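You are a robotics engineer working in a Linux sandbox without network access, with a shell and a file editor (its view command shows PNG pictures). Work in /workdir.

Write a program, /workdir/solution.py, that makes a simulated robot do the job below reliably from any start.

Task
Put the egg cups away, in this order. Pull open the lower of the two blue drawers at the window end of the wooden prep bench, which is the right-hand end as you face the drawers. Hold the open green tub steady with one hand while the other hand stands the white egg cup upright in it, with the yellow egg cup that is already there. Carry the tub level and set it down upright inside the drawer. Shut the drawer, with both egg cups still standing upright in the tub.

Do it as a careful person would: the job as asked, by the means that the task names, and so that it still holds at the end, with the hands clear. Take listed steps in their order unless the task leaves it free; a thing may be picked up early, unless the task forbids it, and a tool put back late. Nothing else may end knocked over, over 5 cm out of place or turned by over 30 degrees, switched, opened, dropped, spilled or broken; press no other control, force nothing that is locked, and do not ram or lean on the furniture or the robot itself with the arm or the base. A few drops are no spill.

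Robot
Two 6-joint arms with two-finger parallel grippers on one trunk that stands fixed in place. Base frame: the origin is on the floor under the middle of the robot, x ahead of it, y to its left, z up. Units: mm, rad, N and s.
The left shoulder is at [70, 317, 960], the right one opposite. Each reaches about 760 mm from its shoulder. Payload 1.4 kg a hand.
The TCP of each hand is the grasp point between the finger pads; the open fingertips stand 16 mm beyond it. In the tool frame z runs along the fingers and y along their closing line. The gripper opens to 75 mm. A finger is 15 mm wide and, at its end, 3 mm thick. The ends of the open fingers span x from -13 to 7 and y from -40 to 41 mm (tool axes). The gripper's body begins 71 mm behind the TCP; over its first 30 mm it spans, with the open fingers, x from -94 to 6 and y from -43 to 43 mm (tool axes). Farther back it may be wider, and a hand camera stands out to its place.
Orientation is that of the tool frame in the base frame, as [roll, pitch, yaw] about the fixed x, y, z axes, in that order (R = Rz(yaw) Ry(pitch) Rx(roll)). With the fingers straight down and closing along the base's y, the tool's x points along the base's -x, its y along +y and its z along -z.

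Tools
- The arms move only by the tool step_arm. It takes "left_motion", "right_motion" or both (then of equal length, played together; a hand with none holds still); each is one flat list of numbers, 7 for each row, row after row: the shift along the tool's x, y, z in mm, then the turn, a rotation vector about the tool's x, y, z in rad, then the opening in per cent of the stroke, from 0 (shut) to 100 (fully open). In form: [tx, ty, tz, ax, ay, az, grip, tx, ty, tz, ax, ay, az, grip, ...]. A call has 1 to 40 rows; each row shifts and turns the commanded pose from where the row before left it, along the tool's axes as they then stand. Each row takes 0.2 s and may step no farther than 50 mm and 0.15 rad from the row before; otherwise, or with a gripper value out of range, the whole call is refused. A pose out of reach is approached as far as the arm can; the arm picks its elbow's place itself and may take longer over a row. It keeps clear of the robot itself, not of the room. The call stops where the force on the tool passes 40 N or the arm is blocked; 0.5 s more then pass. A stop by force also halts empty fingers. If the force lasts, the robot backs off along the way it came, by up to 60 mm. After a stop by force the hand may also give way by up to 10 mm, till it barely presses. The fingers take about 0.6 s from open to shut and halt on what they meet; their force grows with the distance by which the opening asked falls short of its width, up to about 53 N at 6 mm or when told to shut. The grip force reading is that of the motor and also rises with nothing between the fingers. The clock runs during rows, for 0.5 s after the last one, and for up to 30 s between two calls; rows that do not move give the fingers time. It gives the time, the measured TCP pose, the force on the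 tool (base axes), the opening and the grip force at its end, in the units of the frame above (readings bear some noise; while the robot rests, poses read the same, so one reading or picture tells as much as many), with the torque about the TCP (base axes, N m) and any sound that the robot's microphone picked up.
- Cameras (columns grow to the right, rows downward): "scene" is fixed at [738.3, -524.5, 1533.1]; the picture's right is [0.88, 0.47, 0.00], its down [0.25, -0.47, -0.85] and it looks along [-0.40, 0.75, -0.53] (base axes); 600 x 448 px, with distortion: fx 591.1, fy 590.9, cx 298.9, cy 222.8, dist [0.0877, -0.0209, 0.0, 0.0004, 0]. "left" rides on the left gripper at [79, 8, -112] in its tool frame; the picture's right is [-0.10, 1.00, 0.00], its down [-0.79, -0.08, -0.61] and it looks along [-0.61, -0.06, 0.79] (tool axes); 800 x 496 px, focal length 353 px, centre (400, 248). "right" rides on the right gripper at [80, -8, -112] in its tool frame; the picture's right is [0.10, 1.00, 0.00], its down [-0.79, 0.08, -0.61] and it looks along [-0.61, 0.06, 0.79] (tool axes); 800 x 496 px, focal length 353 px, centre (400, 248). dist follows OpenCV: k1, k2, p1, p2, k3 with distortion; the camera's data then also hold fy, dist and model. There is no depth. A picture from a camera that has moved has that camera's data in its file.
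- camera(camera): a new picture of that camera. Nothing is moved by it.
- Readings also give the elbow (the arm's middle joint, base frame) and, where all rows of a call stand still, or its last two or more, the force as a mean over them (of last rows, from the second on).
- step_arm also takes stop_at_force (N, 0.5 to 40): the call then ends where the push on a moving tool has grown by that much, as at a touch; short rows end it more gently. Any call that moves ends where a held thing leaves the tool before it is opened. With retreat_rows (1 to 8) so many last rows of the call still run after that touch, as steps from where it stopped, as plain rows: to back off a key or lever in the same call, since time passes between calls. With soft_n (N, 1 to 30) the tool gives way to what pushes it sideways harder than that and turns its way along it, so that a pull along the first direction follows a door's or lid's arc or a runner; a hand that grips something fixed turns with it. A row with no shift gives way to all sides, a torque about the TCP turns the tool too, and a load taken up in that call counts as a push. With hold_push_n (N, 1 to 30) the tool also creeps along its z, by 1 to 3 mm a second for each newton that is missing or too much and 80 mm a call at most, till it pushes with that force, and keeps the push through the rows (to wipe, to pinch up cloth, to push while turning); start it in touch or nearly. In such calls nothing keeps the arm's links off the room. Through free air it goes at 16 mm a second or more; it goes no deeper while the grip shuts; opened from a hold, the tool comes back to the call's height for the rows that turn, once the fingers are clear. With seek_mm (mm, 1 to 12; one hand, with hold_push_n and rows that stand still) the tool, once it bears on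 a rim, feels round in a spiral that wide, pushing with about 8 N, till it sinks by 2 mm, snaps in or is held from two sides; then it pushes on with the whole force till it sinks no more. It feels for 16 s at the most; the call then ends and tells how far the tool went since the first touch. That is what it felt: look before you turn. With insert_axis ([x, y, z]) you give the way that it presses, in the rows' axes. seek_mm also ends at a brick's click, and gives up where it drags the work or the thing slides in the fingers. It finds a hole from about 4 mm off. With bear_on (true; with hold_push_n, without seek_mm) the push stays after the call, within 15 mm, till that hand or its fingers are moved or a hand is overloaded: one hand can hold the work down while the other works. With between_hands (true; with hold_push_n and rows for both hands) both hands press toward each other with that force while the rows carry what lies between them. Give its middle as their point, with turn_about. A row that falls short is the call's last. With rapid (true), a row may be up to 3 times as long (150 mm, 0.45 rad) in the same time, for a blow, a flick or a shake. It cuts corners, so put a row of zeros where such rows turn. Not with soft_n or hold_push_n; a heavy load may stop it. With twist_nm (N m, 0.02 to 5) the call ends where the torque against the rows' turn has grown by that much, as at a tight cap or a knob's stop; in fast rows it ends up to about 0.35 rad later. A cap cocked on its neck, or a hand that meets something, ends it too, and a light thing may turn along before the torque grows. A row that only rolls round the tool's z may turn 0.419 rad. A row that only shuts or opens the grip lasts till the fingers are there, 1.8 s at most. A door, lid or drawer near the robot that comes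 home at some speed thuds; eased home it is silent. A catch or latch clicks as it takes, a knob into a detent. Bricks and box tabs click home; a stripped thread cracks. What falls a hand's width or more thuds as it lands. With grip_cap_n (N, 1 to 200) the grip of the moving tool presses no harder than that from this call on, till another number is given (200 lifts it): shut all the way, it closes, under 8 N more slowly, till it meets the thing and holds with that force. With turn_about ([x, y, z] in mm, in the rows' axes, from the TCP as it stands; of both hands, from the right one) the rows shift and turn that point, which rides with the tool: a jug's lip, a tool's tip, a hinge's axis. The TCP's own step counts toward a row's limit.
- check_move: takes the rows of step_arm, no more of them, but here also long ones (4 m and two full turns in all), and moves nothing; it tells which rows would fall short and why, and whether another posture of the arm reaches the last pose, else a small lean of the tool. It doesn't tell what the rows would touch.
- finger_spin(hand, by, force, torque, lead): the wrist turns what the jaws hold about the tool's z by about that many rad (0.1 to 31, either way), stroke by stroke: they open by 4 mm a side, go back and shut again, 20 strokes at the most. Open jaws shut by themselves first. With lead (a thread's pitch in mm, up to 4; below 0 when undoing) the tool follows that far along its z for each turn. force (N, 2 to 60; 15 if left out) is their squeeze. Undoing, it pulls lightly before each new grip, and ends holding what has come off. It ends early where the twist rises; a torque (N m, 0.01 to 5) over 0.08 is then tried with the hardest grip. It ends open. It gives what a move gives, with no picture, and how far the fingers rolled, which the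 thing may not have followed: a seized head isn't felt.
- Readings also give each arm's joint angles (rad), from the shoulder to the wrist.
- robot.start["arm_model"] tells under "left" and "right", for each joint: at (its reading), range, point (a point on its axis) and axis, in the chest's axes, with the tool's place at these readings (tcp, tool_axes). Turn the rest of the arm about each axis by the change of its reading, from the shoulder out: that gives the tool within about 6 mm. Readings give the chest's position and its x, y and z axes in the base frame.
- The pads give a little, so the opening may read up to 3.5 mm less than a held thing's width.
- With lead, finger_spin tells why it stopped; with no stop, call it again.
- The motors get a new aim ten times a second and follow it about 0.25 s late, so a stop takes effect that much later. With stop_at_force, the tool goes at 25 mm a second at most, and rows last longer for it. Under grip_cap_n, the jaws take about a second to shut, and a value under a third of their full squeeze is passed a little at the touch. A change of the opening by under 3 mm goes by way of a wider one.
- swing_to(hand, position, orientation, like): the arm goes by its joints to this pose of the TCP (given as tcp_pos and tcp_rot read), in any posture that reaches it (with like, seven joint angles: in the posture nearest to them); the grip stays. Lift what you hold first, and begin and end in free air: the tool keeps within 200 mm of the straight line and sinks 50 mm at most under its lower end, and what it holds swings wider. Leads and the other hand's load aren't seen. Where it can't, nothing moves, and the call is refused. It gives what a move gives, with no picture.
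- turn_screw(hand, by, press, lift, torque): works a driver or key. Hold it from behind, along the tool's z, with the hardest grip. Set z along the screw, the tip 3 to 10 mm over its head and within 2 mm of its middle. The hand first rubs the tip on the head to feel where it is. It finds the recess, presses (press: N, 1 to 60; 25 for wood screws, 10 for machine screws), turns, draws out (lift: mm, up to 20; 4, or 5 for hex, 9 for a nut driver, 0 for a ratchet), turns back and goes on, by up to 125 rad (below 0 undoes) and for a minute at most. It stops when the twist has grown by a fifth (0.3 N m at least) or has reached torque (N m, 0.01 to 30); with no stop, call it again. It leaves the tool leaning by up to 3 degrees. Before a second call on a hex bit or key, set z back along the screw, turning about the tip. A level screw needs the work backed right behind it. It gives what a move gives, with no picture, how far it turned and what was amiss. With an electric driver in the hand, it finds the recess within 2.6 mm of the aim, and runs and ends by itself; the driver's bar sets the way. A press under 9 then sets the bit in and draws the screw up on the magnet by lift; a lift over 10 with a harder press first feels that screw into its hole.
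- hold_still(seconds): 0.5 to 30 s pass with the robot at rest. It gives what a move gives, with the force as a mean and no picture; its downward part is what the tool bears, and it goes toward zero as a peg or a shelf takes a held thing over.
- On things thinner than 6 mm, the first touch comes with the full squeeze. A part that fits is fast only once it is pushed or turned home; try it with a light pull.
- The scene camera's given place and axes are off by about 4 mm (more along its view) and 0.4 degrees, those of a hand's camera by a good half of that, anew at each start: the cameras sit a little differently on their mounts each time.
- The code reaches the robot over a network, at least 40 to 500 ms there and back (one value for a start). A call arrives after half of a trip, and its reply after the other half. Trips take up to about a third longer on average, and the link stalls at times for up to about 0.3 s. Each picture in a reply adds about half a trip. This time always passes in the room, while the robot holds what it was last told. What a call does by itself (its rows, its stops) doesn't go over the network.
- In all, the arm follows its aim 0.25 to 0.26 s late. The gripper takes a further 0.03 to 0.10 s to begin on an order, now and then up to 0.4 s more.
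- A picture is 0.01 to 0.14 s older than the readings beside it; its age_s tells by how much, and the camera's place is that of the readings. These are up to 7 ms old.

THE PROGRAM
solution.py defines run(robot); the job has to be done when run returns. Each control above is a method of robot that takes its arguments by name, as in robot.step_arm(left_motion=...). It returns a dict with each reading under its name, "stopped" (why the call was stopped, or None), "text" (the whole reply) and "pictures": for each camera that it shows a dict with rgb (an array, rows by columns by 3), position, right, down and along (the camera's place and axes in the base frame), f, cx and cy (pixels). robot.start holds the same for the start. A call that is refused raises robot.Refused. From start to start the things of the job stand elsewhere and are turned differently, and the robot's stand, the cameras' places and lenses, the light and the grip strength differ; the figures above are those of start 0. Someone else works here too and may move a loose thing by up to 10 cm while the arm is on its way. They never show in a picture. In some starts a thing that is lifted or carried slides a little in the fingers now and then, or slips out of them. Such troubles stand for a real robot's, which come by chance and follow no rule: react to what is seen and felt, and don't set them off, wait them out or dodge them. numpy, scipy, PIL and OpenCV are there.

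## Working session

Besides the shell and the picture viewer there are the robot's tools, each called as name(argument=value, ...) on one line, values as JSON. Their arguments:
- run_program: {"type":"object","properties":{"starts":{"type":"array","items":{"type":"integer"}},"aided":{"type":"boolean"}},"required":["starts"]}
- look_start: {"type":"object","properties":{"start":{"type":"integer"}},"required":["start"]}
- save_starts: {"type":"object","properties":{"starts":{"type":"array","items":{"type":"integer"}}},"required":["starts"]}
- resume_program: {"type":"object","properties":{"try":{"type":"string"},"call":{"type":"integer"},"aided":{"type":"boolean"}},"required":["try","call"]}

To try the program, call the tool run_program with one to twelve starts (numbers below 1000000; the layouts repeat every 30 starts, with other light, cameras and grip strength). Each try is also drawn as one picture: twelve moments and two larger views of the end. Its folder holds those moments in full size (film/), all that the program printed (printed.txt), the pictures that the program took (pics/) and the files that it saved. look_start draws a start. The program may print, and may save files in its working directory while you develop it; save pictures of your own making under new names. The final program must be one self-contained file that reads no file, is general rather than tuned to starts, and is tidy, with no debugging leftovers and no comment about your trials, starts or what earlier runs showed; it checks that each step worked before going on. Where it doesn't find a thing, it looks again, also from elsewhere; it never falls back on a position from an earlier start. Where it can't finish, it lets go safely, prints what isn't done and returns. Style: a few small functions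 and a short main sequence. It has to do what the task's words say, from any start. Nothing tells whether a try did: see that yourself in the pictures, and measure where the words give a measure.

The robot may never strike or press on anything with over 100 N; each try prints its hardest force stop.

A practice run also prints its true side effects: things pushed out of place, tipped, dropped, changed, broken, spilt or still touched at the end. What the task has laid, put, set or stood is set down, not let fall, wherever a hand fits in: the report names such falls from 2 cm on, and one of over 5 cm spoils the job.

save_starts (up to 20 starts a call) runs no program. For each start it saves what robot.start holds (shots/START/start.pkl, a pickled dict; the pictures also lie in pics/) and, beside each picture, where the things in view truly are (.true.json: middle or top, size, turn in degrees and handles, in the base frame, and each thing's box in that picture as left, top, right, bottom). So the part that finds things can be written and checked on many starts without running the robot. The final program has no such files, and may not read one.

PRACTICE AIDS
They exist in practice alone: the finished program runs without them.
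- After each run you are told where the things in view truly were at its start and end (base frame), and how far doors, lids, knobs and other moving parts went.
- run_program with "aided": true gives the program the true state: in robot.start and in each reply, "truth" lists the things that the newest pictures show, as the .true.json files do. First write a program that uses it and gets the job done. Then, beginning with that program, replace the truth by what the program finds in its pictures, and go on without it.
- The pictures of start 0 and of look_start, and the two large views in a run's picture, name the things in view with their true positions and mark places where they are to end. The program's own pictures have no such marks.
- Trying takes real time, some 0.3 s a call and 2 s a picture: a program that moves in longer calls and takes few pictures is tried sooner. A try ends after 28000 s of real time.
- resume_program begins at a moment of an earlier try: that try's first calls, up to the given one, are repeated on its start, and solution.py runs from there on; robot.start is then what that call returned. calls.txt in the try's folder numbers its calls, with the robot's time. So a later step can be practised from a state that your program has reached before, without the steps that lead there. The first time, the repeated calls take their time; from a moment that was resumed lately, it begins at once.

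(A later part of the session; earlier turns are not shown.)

```bash
cd /workdir && ls -R src dev | head -50 && cat src/a_core.py && cat dev/e3.py && cat dev/hook.py
```

```text
dev:
base0.py
e1.py
e2.py
e3.py
hook.py
kin.py
logm.py
m.png
mont.py
mont0.png
mont1.png
mont2.png
mont3.png
o0.png
o1.png
o2.png
o3.png
o4.png
o5.png
o6.png
o7.png
o8.png
t1.py
t2.py
t3.py
t4.py
tab.py
v0.py
ys.pkl

src:
a_core.py
"""Put the egg cups away: open the drawer, fill the tub, stow the tub, shut the drawer.

Units are mm and degrees, poses are 4 x 4 matrices. The bench's frame lies on the floor under the
handle of the shut drawer, the tub's and a cup's under their middles; x points away from the robot.
"""
import itertools

import cv2
import numpy as np
from numpy.linalg import inv, norm
from scipy.ndimage import map_coordinates
from scipy.optimize import least_squares
from scipy.spatial.transform import Rotation

BENCH_TOP, SLAB_UNDERSIDE, SLAB_FRONT, BENCH_END = 880, 841, 6, -299
FACE_X, LEG_Y, DRAWER_PITCH = 40, -275, 434
LOWER_BAR, UPPER_BAR, BAR_HALF, BAR_RADIUS, POST_Y = 638, 772, 84, 6, 64
PANEL_BACK, PANEL_BOTTOM, PANEL_TOP, PANEL_HALF = 58, 571, 703, 215
BOX_FRONT, BOX_SIDE, BOX_FLOOR, BOX_TOP = 70, 194, 598, 680
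TUB_HALF, TUB_CORNER, TUB_HEIGHT, TUB_FLOOR = np.array([58.0, 83.0]), 17.5, 55, 4
CUP_RADIUS, CUP_HEIGHT = 26.3, 37
PLINTH = np.array([[-100, -430, 790], [150, 430, 852]])
SIDE = {"left": 1, "right": -1}
STROKE = 75.0


class Trouble(Exception):
    """A step of the job cannot be finished."""


# ---------------------------------------------------------------- poses

def shift(x=0.0, y=0.0, z=0.0):
    pose = np.eye(4)
    pose[:3, 3] = x, y, z
    return pose


def spin(vector):
    pose = np.eye(4)
    pose[:3, :3] = Rotation.from_rotvec(vector, degrees=True).as_matrix()
    return pose


def spin_between(start, end):
    """The rotation vector from one pose to another, in the axes of the first."""
    return Rotation.from_matrix(start[:3, :3].T @ end[:3, :3]).as_rotvec(degrees=True)


def apply(pose, points):
    return np.asarray(points, float) @ pose[:3, :3].T + pose[:3, 3]


def upright(point, heading):
    return shift(*point) @ spin([0, 0, heading])


def heading_of(pose):
    return np.degrees(np.arctan2(pose[1, 0], pose[0, 0]))


def lean_of(pose):
    return np.degrees(np.arccos(np.clip(pose[2, 2], -1, 1)))


def tool(point, heading, pitch, roll=0.0):
    """A hand at the point, whose fingers point along the heading and slope down by the pitch."""
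    return upright(point, heading) @ spin([0, pitch + 90, 0]) @ spin([0, 0, roll])


def blend(start, end, part):
    pose = start @ spin(part * spin_between(start, end))
    pose[:3, 3] += part * (end - start)[:3, 3]
    return pose


# ---------------------------------------------------------------- arms

def shoulder(hand):
    return np.array([60.0, 300.0 * SIDE[hand], 960.0])


def bearing(hand, point):
    x, y = (np.asarray(point) - shoulder(hand))[:2]
    return np.degrees(np.arctan2(y, x))


def slack(hand, pose):
    """About how many mm the arm has to spare at the pose: in reach, in its joints, to the plinth."""
    wrist = apply(pose, [-44, 0, -166.3])
    plane = spin([0, 0, bearing(hand, wrist)])[:3, :3]
    across, _, along = (plane.T @ pose[:3, :3]).T
    slope = np.arctan2(along[0], along[2]) % (2 * np.pi)
    knuckle = wrist - 74 * plane @ [np.sin(slope), 0, np.cos(slope)]
    out, _, up = plane.T @ (knuckle - shoulder(hand)) - [20, 0, 0]
    span = np.hypot(out, up)
    bend = np.arccos(np.clip((span ** 2 - 264 ** 2 - 252 ** 2) / (2 * 264 * 252), -1, 1))
    lift = np.arctan2(out, up) - np.arctan2(252 * np.sin(bend), 264 + 252 * np.cos(bend))
    roll = np.arccos(np.clip(across @ [np.cos(slope), 0, -np.sin(slope)], -1, 1))
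    spare = min(2.0 - lift, 2.75 - bend, 1.5 - abs(slope - lift - bend - 0.24),
                1.3 - abs(np.arcsin(np.clip(along[1], -1, 1))), 2.0 - roll)
    hull = np.vstack([apply(pose, [[-44, 0, -z] for z in (90, 130, 166)]), (wrist + knuckle) / 2, knuckle])
    gaps = norm(hull - np.clip(hull, *PLINTH), axis=1) - [68, 68, 68, 64, 54]
    return min(516 - span, 200 * spare, gaps.min())


class Arm:
    """One arm. Its poses are the readings, corrected by what its camera has shown of known things."""

    def __init__(self, robot, hand):
        self.robot, self.hand = robot, hand
        self.offset, self.tilt = np.eye(4), np.eye(4)
        self.opening = STROKE
        self.take(robot.start)
        self.command = self.reading

    def take(self, reply):
        self.reading = shift(*reply[self.hand + "_tcp_pos"])
        self.reading[:3, :3] = Rotation.from_euler("xyz", reply[self.hand + "_tcp_rot"]).as_matrix()
        self.width = reply[self.hand + "_gripper_width"]

    @property
    def pose(self):
        return self.offset @ self.reading @ self.tilt

    @property
    def aim(self):
        return self.offset @ self.command @ self.tilt

    def calibrate(self, seen, true):
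        """Correct the arm's poses, given a thing's pose as its camera saw it and as it truly is."""
        pose = true @ inv(seen) @ self.pose
        self.offset = shift(*(pose - self.reading)[:3, 3])
        self.tilt = spin(spin_between(self.reading, pose))

    def look(self):
        picture = self.robot.camera(camera=self.hand)["pictures"][self.hand]
        return View(picture, self.pose @ inv(self.reading))

    def move(self, aims, speed=150, rest=1, **options):
        """Lead the command through the aims, starting and ending gently. Tells whether it got there."""
        knots = [self.command] + [inv(self.offset) @ aim @ inv(self.tilt) for aim in aims]
        lengths = [max(norm((b - a)[:3, 3]), 4.5 * norm(spin_between(a, b)), 1e-6) for a, b in zip(knots, knots[1:])]
        marks = np.cumsum([0] + lengths)
        count = int(np.ceil(marks[-1] / (0.2 * speed)))
        steps = np.array([1 / 3, 2 / 3] + [1] * (count - 1) + [2 / 3, 1 / 3] if count > 1 else [1])
        places = np.interp(np.cumsum(steps) / steps.sum() * marks[-1], marks, range(len(knots)))
        path = [blend(knots[int(p)], knots[min(int(p) + 1, len(aims))], p % 1) for p in places] + [knots[-1]] * rest
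        for first in range(0, len(path), 40):
            rows = []
            for pose in path[first:first + 40]:
                rows += [*(inv(self.command) @ pose)[:3, 3], *np.radians(spin_between(self.command, pose)),
                         100 * self.opening / STROKE]
                self.command = pose
            reply = self.robot.step_arm(**{self.hand + "_motion": [float(x) for x in rows]}, **options)
            self.take(reply)
            if reply["stopped"] or "short" in reply["text"]:
                self.command = self.reading
                return False
        return True

    def go(self, *goals, speed=150, within=4.0):
        """Move freely through the goals, then make up for what the soft joints miss of the last."""
        for _ in range(4):
            sag, droop = shift(*(self.aim - self.pose)[:3, 3]), spin(spin_between(self.pose, self.aim))
            if not self.move([sag @ goal @ droop for goal in goals], speed):
                return False
            goals = goals[-1:]
            if max(norm((goals[0] - self.pose)[:3, 3]), 2.5 * norm(spin_between(self.pose, goals[0]))) < within:
                break
        return norm((goals[0] - self.pose)[:3, 3]) < 2 * within + 2

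    def grip(self, opening, force=200):
        """Set the jaws' opening; 0 squeezes with the force. Tells the width at which they halt."""
        self.opening = opening
        self.move([self.aim], rest=3, grip_cap_n=force)
        return self.width


class View:
    """A picture without distortion, and the geometry of its camera."""

    def __init__(self, picture, correction=np.eye(4)):
        self.lens = np.array([[picture["f"], 0, picture["cx"]],
                              [0, picture.get("fy", picture["f"]), picture["cy"]], [0, 0, 1.0]])
        rgb = np.ascontiguousarray(picture["rgb"])
        if picture.get("dist") is not None:
            rgb = cv2.undistort(rgb, self.lens, np.array(picture["dist"], float))
        self.log = np.log(cv2.GaussianBlur(rgb.astype(np.float32), (0, 0), 0.6) + 15)
        self.eye = apply(correction, picture["position"])
        self.axes = np.array([picture["right"], picture["down"], picture["along"]]) @ correction[:3, :3].T

    def project(self, points):
        rays = (points - self.eye) @ (self.lens @ self.axes).T
        return rays[..., :2] / np.maximum(rays[..., 2:], 1)

    def spot(self, pixel, height):
        """Where the ray through the pixel meets the level plane at the height."""
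        ray = inv(self.lens @ self.axes) @ [*pixel, 1]
        return self.eye + ray * (height - self.eye[2]) / min(ray[2], -1e-3)
def steepest(hand,f,hi=62,lo=30):
    for p in range(hi,lo,-2):
        if all(slack(hand,x)>6 for x in f(p)): return p
    return lo
def run(robot):
    L,R=Arm(robot,'left'),Arm(robot,'right')
    for a in (L,R):
        a.go(shift(z=110)@a.pose,tool([290,320*SIDE[a.hand],1040],7-8*SIDE[a.hand],70),within=15)
    robot.camera(camera='scene'); L.look(); R.look()
    T=robot.truth+robot.start['truth']
    d=[t for t in T if t['name'].startswith('fourth lower')][0]
    bench=upright(d['handles'][0][:2]+[0],np.degrees(np.arctan2(-d['axis'][1],-d['axis'][0])))
    tub=upright([t for t in T if t['name']=='laundry pod tub'][0]['centre'][:2]+[880],heading_of(bench))
    cup=np.array([t for t in T if t['name']=='egg cup' and t['centre'][2]<900][0]['centre'][:2]+[909.])
    A=L if heading_of(bench)>20 else R
    home=A.pose; roll=-90 if A is R else 90
    g=bench@tool([0,0,638],0,42,roll)
    print([round(slack(A.hand,g@shift(z=-k))) for k in(150,100,40,0)])
    mid=bench@tool([-170,0,900],0,65,roll*.7)
    A.opening=40
    A.go(mid,g@shift(z=-120)); A.look(); A.go(g@shift(z=-45)); A.look()
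    A.go(g@shift(z=-120),mid,home,within=15)
    s=SIDE[A.hand]
    f=lambda p:[tub@tool([0,83*s,z],0,p) for z in(40,90)]
    p=steepest(A.hand,f); g=f(p)[0]; print('tub pitch',p); A.opening=28
    A.go(shift(z=110)@g@shift(z=-50)); A.look(); A.go(shift(z=50)@g); A.look()
    A.go(shift(z=110)@g@shift(z=-50),home,within=15)
    f=lambda p:[tool(cup+[0,0,z],bearing('left',cup),p) for z in(0,60)]
    p=steepest('left',f,60,36); g=f(p)[0]; print('cup pitch',p); L.opening=75
    L.go(shift(z=90)@g@shift(z=-70)); L.look(); L.go(shift(z=45)@g@shift(z=-20)); L.look()

# ---- development wrapper
import pickle as _pk
_LOG=[]; _run=run
class _Spy:
    def __init__(s,r): s.r=r; s.start=r.start; s.Refused=r.Refused; s.last=r.start; s.truth=r.start.get('truth'); s.n=0
    def __getattr__(s,name):
        f=getattr(s.r,name)
        def g(**kw):
            import sys
            fr=sys._getframe(1); st=[]
            while fr and fr.f_code.co_name!='run': st.append(fr.f_code.co_name); fr=fr.f_back
            r=f(**kw); s.truth=r.get('truth',s.truth)
            if name=='camera':
                arm=sys._getframe(1).f_locals.get('self')
                corr=arm.pose@inv(arm.reading) if isinstance(arm,Arm) else np.eye(4)
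                _LOG.append(('%d:%s'%(len(_LOG),'<'.join(st[1:3])),kw['camera'],r['pictures'][kw['camera']],dict(truth=s.truth,corr=corr,last={k:v for k,v in s.last.items() if k not in('pictures','left','right','scene','truth')})))
                print('  [pic %d %s]'%(len(_LOG)-1,kw['camera']))
            elif name!='check_move':
                s.last=r; s.n+=1; h='left' if 'left_motion' in kw else 'right'
                arm=sys._getframe(1).f_locals.get('self'); lag=''
                if isinstance(arm,Arm): lag=str(np.round(np.array(r[h+'_tcp_pos'])-arm.command[:3,3],1))
                extra=[l for l in r['text'].split('\n') if not l.startswith(('left_','right_','clock','chest','left joints','right joints'))]
                print('  #%d %.1f %s %s'%(s.n,r['clock'],h[0],'<'.join(st[1:4])),r[h+'_tcp_pos'],'lag',lag,'w',r[h+'_gripper_width'],r['stopped'] or '',*extra)
            return r
        return g
def run(robot):
    try: _run(_Spy(robot))
    finally:
        for x in _LOG:
            x[2]['rgb']=cv2.imencode('.png',x[2]['rgb'])[1]
        _pk.dump(_LOG,open('log.pkl','wb'))
```

```bash
cd /workdir && cat dev/v0.py dev/t1.py dev/t2.py dev/t4.py dev/mont.py dev/logm.py; ls runs; ls shots/3 shots/3/pics; cat shots/3/pics/*scene.true.json | head -150
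```

```text
import numpy as np, cv2, pickle, json
from scipy.spatial.transform import Rotation as Rot
from scipy.optimize import least_squares
class View:
    def __init__(s,pic):
        s.K=np.array([[pic['f'],0,pic['cx']],[0,pic.get('fy',pic['f']),pic['cy']],[0,0,1.]])
        rgb=np.ascontiguousarray(pic['rgb'])
        if pic.get('dist') is not None: rgb=cv2.undistort(rgb,s.K,np.array(pic['dist'],float))
        s.rgb=rgb; s.p=np.array(pic['position'],float); s.A=np.array([pic['right'],pic['down'],pic['along']],float)
    def project(s,P):
        c=(np.asarray(P)-s.p)@s.A.T@s.K.T
        return c[...,:2]/np.maximum(c[...,2:],1)
    def ray(s,uv):
        uv=np.asarray(uv,float)
        return np.concatenate([uv,np.ones(uv.shape[:-1]+(1,))],-1)@np.linalg.inv(s.K).T@s.A
    def at(s,uv,z):
        r=s.ray(uv); return s.p+r*((z-s.p[2])/r[...,2:])
def rrect(a,b,r,z,n=7):
    out=[]
    for k,(sx,sy) in enumerate([(1,1),(-1,1),(-1,-1),(1,-1)]):
        t=np.linspace(0,np.pi/2,n)+k*np.pi/2
        out.append(np.c_[sx*(a-r)+r*np.cos(t),sy*(b-r)+r*np.sin(t),np.full(n,z)])
    return np.vstack(out)
def green(rgb):
    f=cv2.GaussianBlur(rgb,(0,0),.7).astype(np.float32); R,G,B=f[...,0],f[...,1],f[...,2]
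    return ((G-R)>0.1*G+4)&(G-B>-0.02*G)&(G-B<1.2*(G-R))
def hull_dist(uv,pts):
    h=uv[cv2.convexHull(uv.astype(np.float32),returnPoints=False)[:,0]]
    e=np.roll(h,-1,0)-h; n=np.c_[e[:,1],-e[:,0]]; n/=np.linalg.norm(n,axis=1,keepdims=True)+1e-9
    return (pts@n.T-(h*n).sum(1)).max(1)
def outline(v,near):
    m=green(v.rgb).astype(np.uint8); m=cv2.morphologyEx(m,cv2.MORPH_CLOSE,np.ones((3,3)))
    n,lab,st,ce=cv2.connectedComponentsWithStats(m)
    k=1+np.argmax(st[1:,4]/(1+(np.linalg.norm(ce[1:]-near,axis=1)/100)**2))
    c=max(cv2.findContours((lab==k).astype(np.uint8),cv2.RETR_EXTERNAL,cv2.CHAIN_APPROX_NONE)[0],key=len)[:,0]
    dark=cv2.erode(v.rgb.max(2),np.ones((1,1))); ng=(m==0)&(v.rgb[...,0].astype(int)-v.rgb[...,2]>8)&(v.rgb.max(2)>70)
    ok=cv2.dilate(ng.astype(np.uint8),np.ones((7,7)))[c[:,1],c[:,0]]>0
    H,W=m.shape; ok&=(c[:,0]>2)&(c[:,0]<W-3)&(c[:,1]>2)&(c[:,1]<H-3)
    return c[ok].astype(float)
def tubpts(sh): return np.vstack([rrect(85,60,sh[0],55),rrect(85-sh[1],60-sh[1],sh[2],0)])
from scipy.ndimage import map_coordinates
def normals(uv):
    t=np.roll(uv,-1,0)-np.roll(uv,1,0); n=np.c_[t[:,1],-t[:,0]]; n/=np.linalg.norm(n,axis=1,keepdims=True)+1e-9
    return n*np.sign(((uv-uv.mean(0))*n).sum())
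def ring(a,b,r,z,n=120):
    p=rrect(a,b,r,z); p=np.vstack([p,p[:1]]); s=np.r_[0,np.cumsum(np.linalg.norm(np.diff(p,axis=0),axis=1))]
    t=np.linspace(0,s[-1],n,endpoint=False)
    return np.c_[np.interp(t,s,p[:,0]),np.interp(t,s,p[:,1]),np.full(n,z)]
def edges(img,uv,n,reach):
    s=np.arange(-reach-1,reach+1.01,.5)
    pts=uv[:,None]+n[:,None]*s[None,:,None]
    pr=map_coordinates(img,[pts[...,1],pts[...,0]],order=1,cval=np.nan)
    g=np.nan_to_num(pr[:,4:]-pr[:,:-4]); k=g.argmax(1); i=np.arange(len(k))
    w=np.clip(g-0.7*g[i,k][:,None],0,None)*(abs(np.arange(g.shape[1])-k[:,None])<=3)
    off=(w*s[2:-2]).sum(1)/(w.sum(1)+1e-9)
    return uv+n*off[:,None],g[i,k]
import sys; sys.path.insert(0,'dev')
from v0 import *
L=pickle.load(open('runs/004_start3/log.pkl','rb'))
T=np.array([620,-80,880.]); R0=Rot.from_euler('z',90,degrees=True).as_matrix()
vs=[(t,View(p),r) for t,c,p,r in L if t in('l1','l2','r1','r2','s1')]
cs=[outline(v,v.project(T)) for t,v,r in vs]
def res(x):
    o=[]
    for i,((t,v,r),c) in enumerate(zip(vs,cs)):
        y=x[3+6*i:9+6*i]
        P=tubpts(x[:3])@(Rot.from_rotvec(y[3:]).as_matrix()@R0).T+T+y[:3]
        o+=[hull_dist(v.project(P),c)+.5,y[:3]/30,y[3:]/.1]
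    return np.concatenate(o)
x=np.r_[18,3,15,np.zeros(6*len(vs))]
for fs in(10,2,.7): x=least_squares(res,x,loss='cauchy',f_scale=fs,x_scale=np.r_[1,1,1,np.tile([1,1,1,.01,.01,.01],len(vs))]).x
print(x[:3]); ims=[]
for i,((t,v,r),c) in enumerate(zip(vs,cs)):
    y=x[3+6*i:9+6*i]; R=Rot.from_rotvec(y[3:]).as_matrix()
    P=tubpts(x[:3])@(R@R0).T+T+y[:3]
    h='left' if t[0]=='l' else 'right'
    tcp=v.p+v.A.T@np.array([0,-5,137.]); true=R.T@(tcp-T-y[:3])+T
    print(t,y[:3].round(1),np.degrees(y[3:]).round(1),'tcp true-read',(true-tcp).round(1),np.median(abs(hull_dist(v.project(P),c)+.5)))
    im=v.rgb.copy()
    for ring in(P[:28],P[28:]): cv2.polylines(im,[np.int32(v.project(ring)*16)],True,(255,0,0),1,cv2.LINE_AA,4)
    for p in c[::3]: im[int(p[1]),int(p[0])]=(0,0,255)
    cv2.imwrite(f'dev/o{i}.png',im[:330,:,::-1])
exec(open('dev/t1.py').read().split('print(x[:3])')[0])
sh=np.array([83.,58,14,3,16]); ys=x[3:].reshape(-1,6)[:4]; vs=vs[:4]
def mod(sh,y):
    R=Rot.from_rotvec(y[3:]).as_matrix()@R0
    return [r@R.T+T+y[:3] for r in(ring(sh[0],sh[1],sh[2],55),ring(85-sh[3],60-sh[3],sh[4],0))]
for reach in(8,5,3,2,2):
    obs=[]
    for (t,v,r),y in zip(vs,ys):
        img=np.log(v.rgb[...,0]+20.); o=[]
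        top,bot=[v.project(m) for m in mod(sh,y)]
        for uv,vis in((top,np.ones(120,bool)),(bot,(hull_dist(np.vstack([top,bot]),bot)>-.3))):
            n=normals(uv); q,g=edges(img,uv,n,reach); ok=vis&(g>.15); o.append((q,n,ok))
        obs.append(o)
    def res(x):
        o=[]
        for i,(t,v,r) in enumerate(vs):
            y=x[3+6*i:9+6*i]
            for m,(q,n,ok) in zip(mod(np.r_[83,58,x[:3]],y),obs[i]): o.append(((v.project(m)-q)*n).sum(1)[ok])
        return np.concatenate(o)
    x=least_squares(res,np.r_[sh[2:],ys.ravel()],loss='cauchy',f_scale=.5,x_scale='jac').x; sh[2:]=x[:3]; ys=x[3:].reshape(-1,6)
    print(sh.round(1),np.median(abs(res(x))))
for i,((t,v,r),y) in enumerate(zip(vs,ys)):
    R=Rot.from_rotvec(y[3:]).as_matrix(); tcp=v.p+v.A.T@np.array([0,-5,137.]); true=R.T@(tcp-T-y[:3])+T
    print(t,y[:3].round(1),np.degrees(y[3:]).round(1),'tcp true-read',(true-tcp).round(1))
    im=v.rgb.copy()
    def line(P,c=(255,0,0),cl=False): cv2.polylines(im,[np.int32(v.project((np.array(P,float)-T)@R.T+T+y[:3])*16)],cl,c,1,cv2.LINE_AA,4)
    for m in mod(sh,y): cv2.polylines(im,[np.int32(v.project(m)*16)],True,(255,0,0),1,cv2.LINE_AA,4)
    for z in(638,772): line([[542,-101-85,z],[542,-101+85,z]]); line([[542,-101-64,z],[577,-101-64,z]]); line([[542,-101+64,z],[577,-101+64,z]])
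    line([[540,300,880],[540,-400,880],[900,-400,880]],(0,0,255))
    line([[577,116,552],[577,116,820]],(255,255,0)); line([[577,-318,686],[577,300,686]],(255,255,0))
    t_=np.linspace(0,6.28,40); line(np.c_[673+26*np.cos(t_),224+26*np.sin(t_),917+0*t_]); line(np.c_[635+26*np.cos(t_),-105+26*np.sin(t_),921+0*t_])
    cv2.imwrite(f'dev/o{i}.png',im[:330,:,::-1])
pickle.dump((ys,),open('dev/ys.pkl','wb'))
import sys; sys.path.insert(0,'dev')
from v0 import *
L={x[0]:View(x[2]) for x in pickle.load(open('runs/007_start3/log.pkl','rb'))}
L.update({x[0]:View(x[2]) for x in pickle.load(open('runs/004_start3/log.pkl','rb'))})
O=np.array([542,-101,0.]); C=np.array([0,0,700.])
def blue(v):
    f=cv2.GaussianBlur(v.rgb,(0,0),.6).astype(np.float32); return np.clip((f[...,2]-f[...,0])/(f[...,2]+f[...,0]+20),-.1,.2)
def seg(a,b,out,n=16):
    a,b=np.array(a,float),np.array(b,float); P=a+np.linspace(.05,.95,n)[:,None]*(b-a); return np.stack([P,np.tile((b-a)/np.linalg.norm(b-a),(n,1)),np.tile(out,(n,1))],1)
def rod(a,b,r,eye,n):
    a,b=np.array(a,float),np.array(b,float); s=np.cross(b-a,eye-a); s/=np.linalg.norm(s)
    return np.vstack([seg(a+k*r*s,b+k*r*s,k*s,n) for k in(1,-1)])
names='half r post rp zb ue ze vleg'.split()
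def model(sh,eye,d):
    half,r,post,rp,zb,ue,ze,vleg=sh; E=[]
    for v0,z,u in((0,638,-d),(0,772,0),(434,638,0),(434,772,0)):
        if u: continue
        E.append(rod((u,v0-half,z),(u,v0+half,z),r,eye,20))
        for k in(1,-1):
            E.append(rod((u+10,v0+k*post,z),(u+36,v0+k*post,z),rp,eye,4))
            s=np.cross([0,1,0],eye-[u,v0,z]); s/=np.linalg.norm(s); c=np.array([u,v0+k*half,z])
            t=np.cross(s,[0,1,0]); t*=np.sign(t@(eye-c))*np.sign(k*(c-eye)[1]); c=c+t*r*.9
            E.append(seg(c-2*s,c+2*s,[0,k,0],3))
    E.append(seg((42,220 if d else -200,zb),(42,600,zb),[0,0,1],40)); E.append(seg((ue,-250,ze),(ue,600,ze),[0,0,-1],40))
    return np.vstack(E)
tags=[('B',0),('C130',0),('C60',0),('r3',0),('r1',0),('l1',0),('in2',271),('in4',271),('in3',271)]
sh=np.array([84,6,64,5,573,8,840,42.]); ys=np.array([[3,0,-5,.015,.035,.015] if t not in('l1','in4') else [5,-5,-6,0,0,0] for t,_ in tags],float)
ys[4,:3]=[-8,7,-4]; ys[6,:3]=[-8,4,-4]; ys[7,:3]=[0,-1,-5]; ys[5,:3]=[0,-2,-5]; ys[[0,3],:3]=[-2,0,-5]
def W(P,y): return (P-C)@Rot.from_rotvec(y[3:]).as_matrix().T+C+O+y[:3]
for reach in(7,6,4,3,2,2):
    obs=[]
    for (t,d),y in zip(tags,ys):
        v=L[t]; eye=v.p-O-y[:3]; E=model(sh,eye,d); uv=v.project(W(E[:,0],y)); tt=v.project(W(E[:,0]+E[:,1],y))-uv; oo=v.project(W(E[:,0]+E[:,2],y))-uv
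        n=np.c_[tt[:,1],-tt[:,0]]; n/=np.linalg.norm(n,axis=1,keepdims=True)+1e-9; n*=np.sign((n*oo).sum(1))[:,None]
        q,g=edges(blue(v),uv,n,reach); obs.append((q,n,g>.1,eye))
    def res(x):
        o=[(x[:8]-sh)*.01]
        for i,(t,d) in enumerate(tags):
            y=x[8+6*i:14+6*i]; q,n,ok,eye=obs[i]
            o+=[((L[t].project(W(model(x[:8],eye,d)[:,0],y))-q)*n).sum(1)[ok],y[:3]/30,y[3:]/.1]
        return np.concatenate(o)
    x=least_squares(res,np.r_[sh,ys.ravel()],loss='cauchy',f_scale=max(.6,reach/4),x_scale='jac',max_nfev=15).x; sh=x[:8]; ys=x[8:].reshape(-1,6)
    print(dict(zip(names,sh.round(1).tolist())),np.median(abs(res(x))).round(2))
for i,((t,d),y) in enumerate(zip(tags,ys)):
    v=L[t]; im=v.rgb.copy(); print(t,y[:3].round(1),np.degrees(y[3:]).round(1),obs[i][2].sum())
    for p in v.project(W(model(sh,obs[i][3],d)[:,0],y)): cv2.circle(im,np.int32(np.clip(p,-9,900)),1,(255,0,0),-1)
    def line(P,c=(255,0,0),cl=False): cv2.polylines(im,[np.int32(v.project(W(np.array(P,float),y))*16)],cl,c,1,cv2.LINE_AA,4)
    if d:
        line([[42-d,-215,703],[42-d,215,703],[60-d,215,703],[60-d,-215,703]],(255,255,0),True)
        line([[42,-187,598],[72-d,-187,598],[72-d,187,598],[42,187,598]],(0,160,0)); line([[42,-187,680],[72-d,-187,680],[72-d,187,680],[42,187,680]],(0,0,255))
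    else: line([[42,-215,705],[42,400,705]],(255,255,0))
    line([[42,-275,840],[42,-275,400]],(255,0,255)); line([[42,-218,840],[42,-218,400]],(255,0,255))
    cv2.imwrite(f'dev/o{i}.png',im[:400,:,::-1])
pickle.dump((tags,ys),open('dev/ys.pkl','wb'))
import sys
from PIL import Image,ImageDraw
out=sys.argv[1]; cols=int(sys.argv[2]); sc=float(sys.argv[3]); fs=sys.argv[4:]
ims=[Image.open(f).convert('RGB') for f in fs]
w=int(max(i.width for i in ims)*sc); h=int(max(i.height for i in ims)*sc)
M=Image.new('RGB',(w*cols,h*((len(ims)+cols-1)//cols)))
for k,(im,f) in enumerate(zip(ims,fs)):
    im=im.resize((int(im.width*sc),int(im.height*sc)),Image.LANCZOS); ImageDraw.Draw(im).text((4,4),f[-28:],fill=(255,0,0)); M.paste(im,((k%cols)*w,(k//cols)*h))
M.save(out)
import sys,pickle
from PIL import Image,ImageDraw
run,cols,sc=sys.argv[1],int(sys.argv[2]),float(sys.argv[3]); tags=sys.argv[4:]
L=pickle.load(open(run+'/log.pkl','rb')); L=[x for x in L if not tags or x[0] in tags]
w,h=int(800*sc),int(496*sc); M=Image.new('RGB',(w*cols,h*((len(L)+cols-1)//cols)))
for k,x in enumerate(L):
    im=Image.fromarray(x[2]['rgb']); im=im.resize((int(im.width*sc),int(im.height*sc)),Image.LANCZOS); ImageDraw.Draw(im).text((4,4),x[0],fill=(255,0,0)); M.paste(im,((k%cols)*w,(k//cols)*h))
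M.save('dev/m.png')
002_start1
004_start3
005_start3
006_start3
007_start3
shots/3:
pics
start.pkl

shots/3/pics:
000_left.json
000_left.png
000_left.true.json
000_right.json
000_right.png
000_right.true.json
000_scene.json
000_scene.png
000_scene.true.json
{"time_s": 0.0, "things": [{"name": "fourth lower bench drawer from the left", "centre": [762.0, -101.0, 619.0], "handles": [[542.0, -101.0, 638.0]], "moves": "slides", "axis": [-1.0, 0.0, 0.0], "now": 0.0, "shut_open": [0.0, 405.0], "box": [230, 177, 304, 296]}, {"name": "egg cup", "centre": [673.0, 224.0, 898.0], "size": [54.0, 51.0, 37.0], "yaw": 132.0, "tilt": 0, "foot_top_z": [880.0, 917.0], "box": [108, 273, 140, 303]}, {"name": "laundry pod tub", "centre": [620.0, -80.0, 907.0], "size": [170.0, 120.0, 55.0], "yaw": 90.0, "tilt": 0, "foot_top_z": [880.0, 935.0], "box": [191, 139, 278, 224]}, {"name": "pod tub", "top": [620.0, -80.0, 884.0], "size": [156.0, 106.0], "yaw": 90.0}, {"name": "egg cup", "centre": [635.0, -105.0, 902.0], "size": [54.0, 51.0, 37.0], "yaw": 90.0, "tilt": 0, "foot_top_z": [884.0, 921.0], "box": [223, 158, 249, 184]}, {"name": "third upper bench drawer from the left", "centre": [763.0, 333.0, 754.0], "handles": [[542.0, 333.0, 772.0]], "moves": "slides", "axis": [-1.0, 0.0, 0.0], "now": 0.0, "shut_open": [0.0, 405.0], "box": [110, 350, 184, 451]}, {"name": "fourth upper bench drawer from the left", "centre": [763.0, -101.0, 754.0], "handles": [[542.0, -101.0, 772.0]], "moves": "slides", "axis": [-1.0, 0.0, 0.0], "now": 0.0, "shut_open": [0.0, 405.0], "box": [220, 160, 305, 289]}]}
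```

run_program(starts=[30,31,35,37,39,41,44,49,51,52,56,59], aided=true)

```text
start 30: the program ran to its end; ended at 42 s after 24 calls; force stops 0; side effects: none; picture: runs/008_start30/film.png
truly, at the start (base frame, mm): fourth lower bench drawer from the left middle [646.0, 503.0, 619.0], slid to 0.0 (shut 0.0, open 405.0); egg cup middle [516.0, 639.0, 898.0], turned 95.0 degrees; laundry pod tub middle [530.0, 417.0, 907.0], turned 135.0 degrees; pod tub top [530.0, 417.0, 884.0], turned 135.0 degrees; third upper bench drawer from the left middle [339.0, 810.0, 754.0], slid to 0.0 (shut 0.0, open 405.0); egg cup middle [559.0, 410.0, 902.0], turned 135.0 degrees; third lower bench drawer from the left middle [339.0, 810.0, 619.0], slid to -0.0 (shut 0.0, open 405.0); egg middle [522.0, 758.0, 913.0], turned -39.0 degrees; egg middle [571.0, 708.0, 913.0], turned -37.0 degrees
truly, at the end (base frame, mm): fourth lower bench drawer from the left middle [646.0, 503.0, 619.0], slid to 0.0 (shut 0.0, open 405.0); egg cup middle [516.0, 639.0, 898.0], turned 95.0 degrees; laundry pod tub middle [530.0, 417.0, 907.0], turned 135.0 degrees; pod tub top [530.0, 417.0, 884.0], turned 135.0 degrees; egg middle [571.0, 708.0, 913.0], turned -37.0 degrees; egg middle [522.0, 758.0, 913.0], turned -39.0 degrees; water measure middle [639.0, 648.0, 918.0], turned 135.0 degrees; egg middle [610.0, 748.0, 913.0], turned -41.0 degrees; egg tray middle [587.0, 771.0, 888.0], turned 135.0 degrees; egg middle [560.0, 797.0, 913.0], turned -30.0 degrees; egg middle [648.0, 786.0, 913.0], turned -26.0 degrees; egg cup middle [559.0, 410.0, 902.0], turned 135.0 degrees; egg middle [599.0, 835.0, 913.0], turned -26.0 degrees; orange half middle [448.0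, 884.0, 911.0], turned 135.0 degrees; fourth upper bench drawer from the left middle [646.0, 503.0, 754.0], slid to 0.0 (shut 0.0, open 405.0); small plate middle [781.0, 583.0, 889.0], turned 135.0 degrees
truly, parts that move: fourth lower bench drawer from the left slides from 0 (shut) to 405 (open) mm: 0 at the start, 0 to 0 on the way, 0 at the end; third upper bench drawer from the left slides from 0 (shut) to 405 (open) mm: 0 at the start, 0 to 0 on the way, 0 at the end; third lower bench drawer from the left slides from 0 (shut) to 405 (open) mm: -0 at the start, -0 to -0 on the way, -0 at the end; fourth upper bench drawer from the left slides from 0 (shut) to 405 (open) mm: 0 at the start, 0 to 0 on the way, 0 at the end
  #1 4.1 l go [286.9, 320.3, 1036.1] lag [-3.1  0.3 -3.9] w 75.1 
  #2 7.2 r go [287.8, -319.7, 1040.4] lag [-2.2  0.3  0.4] w 75.1 
  [pic 0 scene]
  [pic 1 left]
  [pic 2 right]
[103, 111, 121, 128]
  #3 12.2 l go [429.6, 280.6, 723.3] lag [-0.4 -3.   1.1] w 40.2 
  #4 13.4 l go [427.3, 284.5, 717.8] lag [-0.1 -2.5  0.6] w 40.2 
  [pic 3 left]
  #5 15.8 l go [465.5, 324.8, 671.3] lag [-0.9 -1.   3.8] w 40.2 
  [pic 4 left]
  #6 20.9 l go [289.1, 320.0, 1027.6] lag [ 1.3 -1.3 -4.7] w 40.2 
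tub pitch 62
  #7 24.0 l go [454.1, 457.8, 1079.4] lag [ 0.7 -2.6  0.6] w 27.9 
  #8 25.2 l go [454.9, 459.8, 1073.9] lag [ 0.8 -1.9  0.3] w 27.9 
  [pic 5 left]
  #9 27.8 l go [471.3, 475.2, 970.3] lag [ 0.8 -2.4  0.6] w 27.9 
  [pic 6 left]
  #10 31.8 l go [288.7, 325.7, 1035.1] lag [ 2.6  3.  -0.4] w 27.9 
cup pitch 56
  #11 35.5 l go [483.1, 607.5, 1063.4] lag [ 1.1 -5.2  6. ] w 74.7  left hand out of reach, approached as far as the arm can: row 15 (row 15: the arm can't take that pose from this posture; short by 5.0 mm and 0.0 rad)
  [pic 7 left]
  #12 38.1 l go [501.7, 629.2, 962.5] lag [-5.3 -3.1 -8.1] w 74.7 
  #13 39.2 l go [505.5, 633.0, 964.2] lag [ -6.8  -2.5 -14.5] w 74.7 
  #14 40.4 l go [508.4, 633.8, 978.5] lag [-5.5 -1.  -6.5] w 74.7 
  #15 41.5 l go [505.4, 632.2, 963.5] lag [ -7.1  -1.1 -13.6] w 74.7 
  [pic 8 left]

start 31: the program ran to its end; ended at 38 s after 24 calls; force stops 0; side effects: none; picture: runs/008_start31/film.png
truly, at the start (base frame, mm): fourth lower bench drawer from the left middle [712.0, -151.0, 619.0], slid to 0.0 (shut 0.0, open 405.0); egg cup middle [534.0, 141.0, 898.0], turned -120.0 degrees; laundry pod tub middle [570.0, -130.0, 907.0], turned 90.0 degrees; egg cup middle [585.0, -155.0, 902.0], turned 90.0 degrees; third upper bench drawer from the left middle [713.0, 283.0, 754.0], slid to 0.0 (shut 0.0, open 405.0); fourth upper bench drawer from the left middle [713.0, -151.0, 754.0], slid to 0.0 (shut 0.0, open 405.0); third lower bench drawer from the left middle [712.0, 283.0, 619.0], slid to -0.0 (shut 0.0, open 405.0); orange half middle [842.0, 258.0, 911.0], turned 90.0 degrees; orange half middle [842.0, 355.0, 911.0], turned 90.0 degrees; egg middle [805.0, 117.0, 913.0], turned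 -84.0 degrees
truly, at the end (base frame, mm): fourth lower bench drawer from the left middle [712.0, -151.0, 619.0], slid to 0.0 (shut 0.0, open 405.0); egg cup middle [534.0, 141.0, 898.0], turned -120.0 degrees; laundry pod tub middle [570.0, -130.0, 907.0], turned 90.0 degrees; pod tub top [570.0, -130.0, 884.0], turned 90.0 degrees; egg cup middle [585.0, -155.0, 902.0], turned 90.0 degrees; egg middle [805.0, 117.0, 913.0], turned -84.0 degrees; egg middle [805.0, 47.0, 913.0], turned -82.0 degrees; third upper bench drawer from the left middle [713.0, 283.0, 754.0], slid to 0.0 (shut 0.0, open 405.0); water measure middle [810.0, -44.0, 918.0], turned 90.0 degrees; fourth upper bench drawer from the left middle [713.0, -151.0, 754.0], slid to 0.0 (shut 0.0, open 405.0); egg middle [859.0, 117.0, 913.0], turned -75.0 degrees; orange half middle [842.0, 258.0, 911.0], turned 90.0 degrees; small plate middle [865.0, -190.0, 889.0], turned 90.0 degrees; egg tray middle [860.0, 80.0, 888.0], turned 90.0 degrees; egg middle [860.0, 47.0, 913.0], turned -86.0 degrees; orange half middle [842.0, 355.0, 911.0], turned 90.0 degrees
truly, parts that move: fourth lower bench drawer from the left slides from 0 (shut) to 405 (open) mm: 0 at the start, 0 to 0 on the way, 0 at the end; third upper bench drawer from the left slides from 0 (shut) to 405 (open) mm: 0 at the start, 0 to 0 on the way, 0 at the end; fourth upper bench drawer from the left slides from 0 (shut) to 405 (open) mm: 0 at the start, 0 to 0 on the way, 0 at the end; third lower bench drawer from the left slides from 0 (shut) to 405 (open) mm: -0 at the start, -0 to -0 on the way, -0 at the end
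  #1 3.1 l go [293.4, 320.1, 1040.6] lag [3.4 0.1 0.6] w 75.3 
  #2 6.2 r go [291.6, -319.4, 1039.3] lag [ 1.6  0.6 -0.7] w 75.4 
  [pic 0 scene]
  [pic 1 left]
  [pic 2 right]
[30, 55, 94, 121]
  #3 11.7 r go [398.6, -150.6, 720.5] lag [-2.6  1.   1.5] w 39.8 
  #4 12.8 r go [402.9, -151.2, 717.2] lag [-2.5  0.8  0.4] w 39.8 
  [pic 3 right]
  #5 15.2 r go [460.4, -152.0, 670.5] lag [-0.7 -0.2  2.8] w 39.8 
  [pic 4 right]
  #6 20.4 r go [292.8, -319.3, 1034.8] lag [ 0.5 -0.1 -1.7] w 39.8 
tub pitch 62
  #7 23.5 r go [529.3, -222.0, 1072.7] lag [-16.7  -9.1  -3.1] w 28.0  right hand out of reach, approached as far as the arm can: row 12 (row 12: joint 4 at its end (1 is at the shoulder); short by 10.0 mm and 0.0 rad)
  [pic 5 right]
  #8 26.1 r go [569.0, -212.7, 976.0] lag [-1.   0.3  6. ] w 28.0 
  #9 27.2 r go [570.3, -212.9, 965.9] lag [-0.7  0.4  1.9] w 28.0 
  #10 28.3 r go [570.0, -212.8, 966.5] lag [-0.7  0.6 -1.6] w 28.0 
  [pic 6 right]
  #11 30.1 r go [552.7, -212.3, 1049.6] lag [260.4 107.7   8.7] w 28.0  right hand out of reach, approached as far as the arm can: row 4 (row 4: joint 4 at its end (1 is at the shoulder); short by 4.0 mm and 0.0 rad)
cup pitch 60
  #12 33.4 l go [496.8, 154.4, 1062.8] lag [-0.6  2.4  3.8] w 75.3 
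  #13 34.5 l go [501.3, 151.7, 1059.3] lag [-0.1  1.9  3.5] w 75.3 
  [pic 7 left]
  #14 37.0 l go [524.7, 143.6, 975.3] lag [0.  1.4 7.4] w 75.3 
  #15 38.1 l go [525.1, 143.7, 971.4] lag [0.6 0.9 7.5] w 75.3 
  [pic 8 left]

start 35: the program ran to its end; ended at 41 s after 24 calls; force stops 0; side effects: none; picture: runs/008_start35/film.png
truly, at the start (base frame, mm): fourth lower bench drawer from the left middle [610.0, 467.0, 619.0], slid to 0.0 (shut 0.0, open 405.0); egg cup middle [447.0, 564.0, 898.0], turned 121.0 degrees; laundry pod tub middle [495.0, 382.0, 907.0], turned 135.0 degrees; pod tub top [495.0, 382.0, 884.0], turned 135.0 degrees; third upper bench drawer from the left middle [304.0, 775.0, 754.0], slid to 0.0 (shut 0.0, open 405.0); egg middle [486.0, 723.0, 913.0], turned -39.0 degrees; third lower bench drawer from the left middle [303.0, 774.0, 619.0], slid to -0.0 (shut 0.0, open 405.0); orange half middle [413.0, 849.0, 911.0], turned 135.0 degrees; egg middle [536.0, 673.0, 913.0], turned -37.0 degrees; egg cup middle [523.0, 375.0, 902.0], turned 135.0 degrees; orange half middle [344.0, 917.0, 911.0], turned 135.0 degrees; egg middle [525.0, 761.0, 913.0], turned -30.0 degrees; egg tray middle [552.0, 735.0, 888.0], turned 135.0 degrees; small board middle [403.0, 912.0, 887.0], turned 135.0 degrees; juice glass middle [247.0, 984.0, 928.0], turned 135.0 degrees
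truly, at the end (base frame, mm): fourth lower bench drawer from the left middle [610.0, 467.0, 619.0], slid to 0.0 (shut 0.0, open 405.0); egg cup middle [447.0, 564.0, 898.0], turned 121.0 degrees; laundry pod tub middle [495.0, 382.0, 907.0], turned 135.0 degrees; pod tub top [495.0, 382.0, 884.0], turned 135.0 degrees; egg middle [536.0, 673.0, 913.0], turned -37.0 degrees; egg middle [486.0, 723.0, 913.0], turned -39.0 degrees; water measure middle [604.0, 612.0, 918.0], turned 135.0 degrees; egg middle [575.0, 712.0, 913.0], turned -41.0 degrees; egg middle [525.0, 761.0, 913.0], turned -30.0 degrees; egg cup middle [523.0, 375.0, 902.0], turned 135.0 degrees; egg tray middle [552.0, 735.0, 888.0], turned 135.0 degrees; egg middle [613.0, 750.0, 913.0], turned -26.0 degrees; egg middle [564.0, 800.0, 913.0], turned -26.0 degrees; orange half middle [413.0, 849.0, 911.0], turned 135.0 degrees; fourth upper bench drawer from the left middle [611.0, 468.0, 754.0], slid to 0.0 (shut 0.0, open 405.0); small plate middle [746.0, 548.0, 889.0], turned 135.0 degrees
truly, parts that move: fourth lower bench drawer from the left slides from 0 (shut) to 405 (open) mm: 0 at the start, 0 to 0 on the way, 0 at the end; third upper bench drawer from the left slides from 0 (shut) to 405 (open) mm: 0 at the start, 0 to 0 on the way, 0 at the end; third lower bench drawer from the left slides from 0 (shut) to 405 (open) mm: -0 at the start, -0 to -0 on the way, -0 at the end; fourth upper bench drawer from the left slides from 0 (shut) to 405 (open) mm: 0 at the start, 0 to 0 on the way, 0 at the end
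  #1 4.1 l go [286.4, 320.9, 1037.2] lag [-3.6  0.9 -2.8] w 75.0 
  #2 7.2 r go [291.8, -321.1, 1041.9] lag [ 1.8 -1.1  1.9] w 74.9 
  [pic 0 scene]
  [pic 1 left]
  [pic 2 right]
[95, 101, 110, 116]
  #3 12.2 l go [394.5, 244.8, 723.1] lag [-1.  -3.2  2. ] w 40.0 
  #4 13.3 l go [392.8, 250.3, 717.7] lag [-0.2 -1.9  1.4] w 40.0 
  [pic 3 left]
  #5 15.7 l go [431.8, 290.4, 669.9] lag [0.3 0.2 3.2] w 40.0 
  [pic 4 left]
  #6 20.6 l go [285.8, 320.8, 1030.6] lag [-0.3  0.1 -3.4] w 40.0 
tub pitch 62
  #7 23.7 l go [419.8, 421.8, 1077.7] lag [-0.2 -2.2  0.2] w 27.9 
  #8 24.7 l go [420.0, 423.3, 1073.9] lag [ 0.  -3.  -0.1] w 27.9 
  [pic 5 left]
  #9 27.3 l go [436.5, 442.4, 974.4] lag [ 0.2 -1.3  4.3] w 27.9 
  #10 28.3 l go [436.4, 441.0, 971.1] lag [ 0.3 -1.   5.4] w 27.9 
  [pic 6 left]
  #11 32.2 l go [289.8, 324.9, 1033.1] lag [3.7 3.  1.3] w 27.9 
cup pitch 60
  #12 35.8 l go [413.5, 537.3, 1059.9] lag [-0.9 -4.   1.6] w 74.5 
  #13 36.8 l go [418.8, 546.1, 1059.6] lag [-0.2 -2.2  1.6] w 74.5 
  [pic 7 left]
  #14 39.4 l go [438.7, 559.3, 976.7] lag [-0.2 -1.2  6.9] w 74.5 
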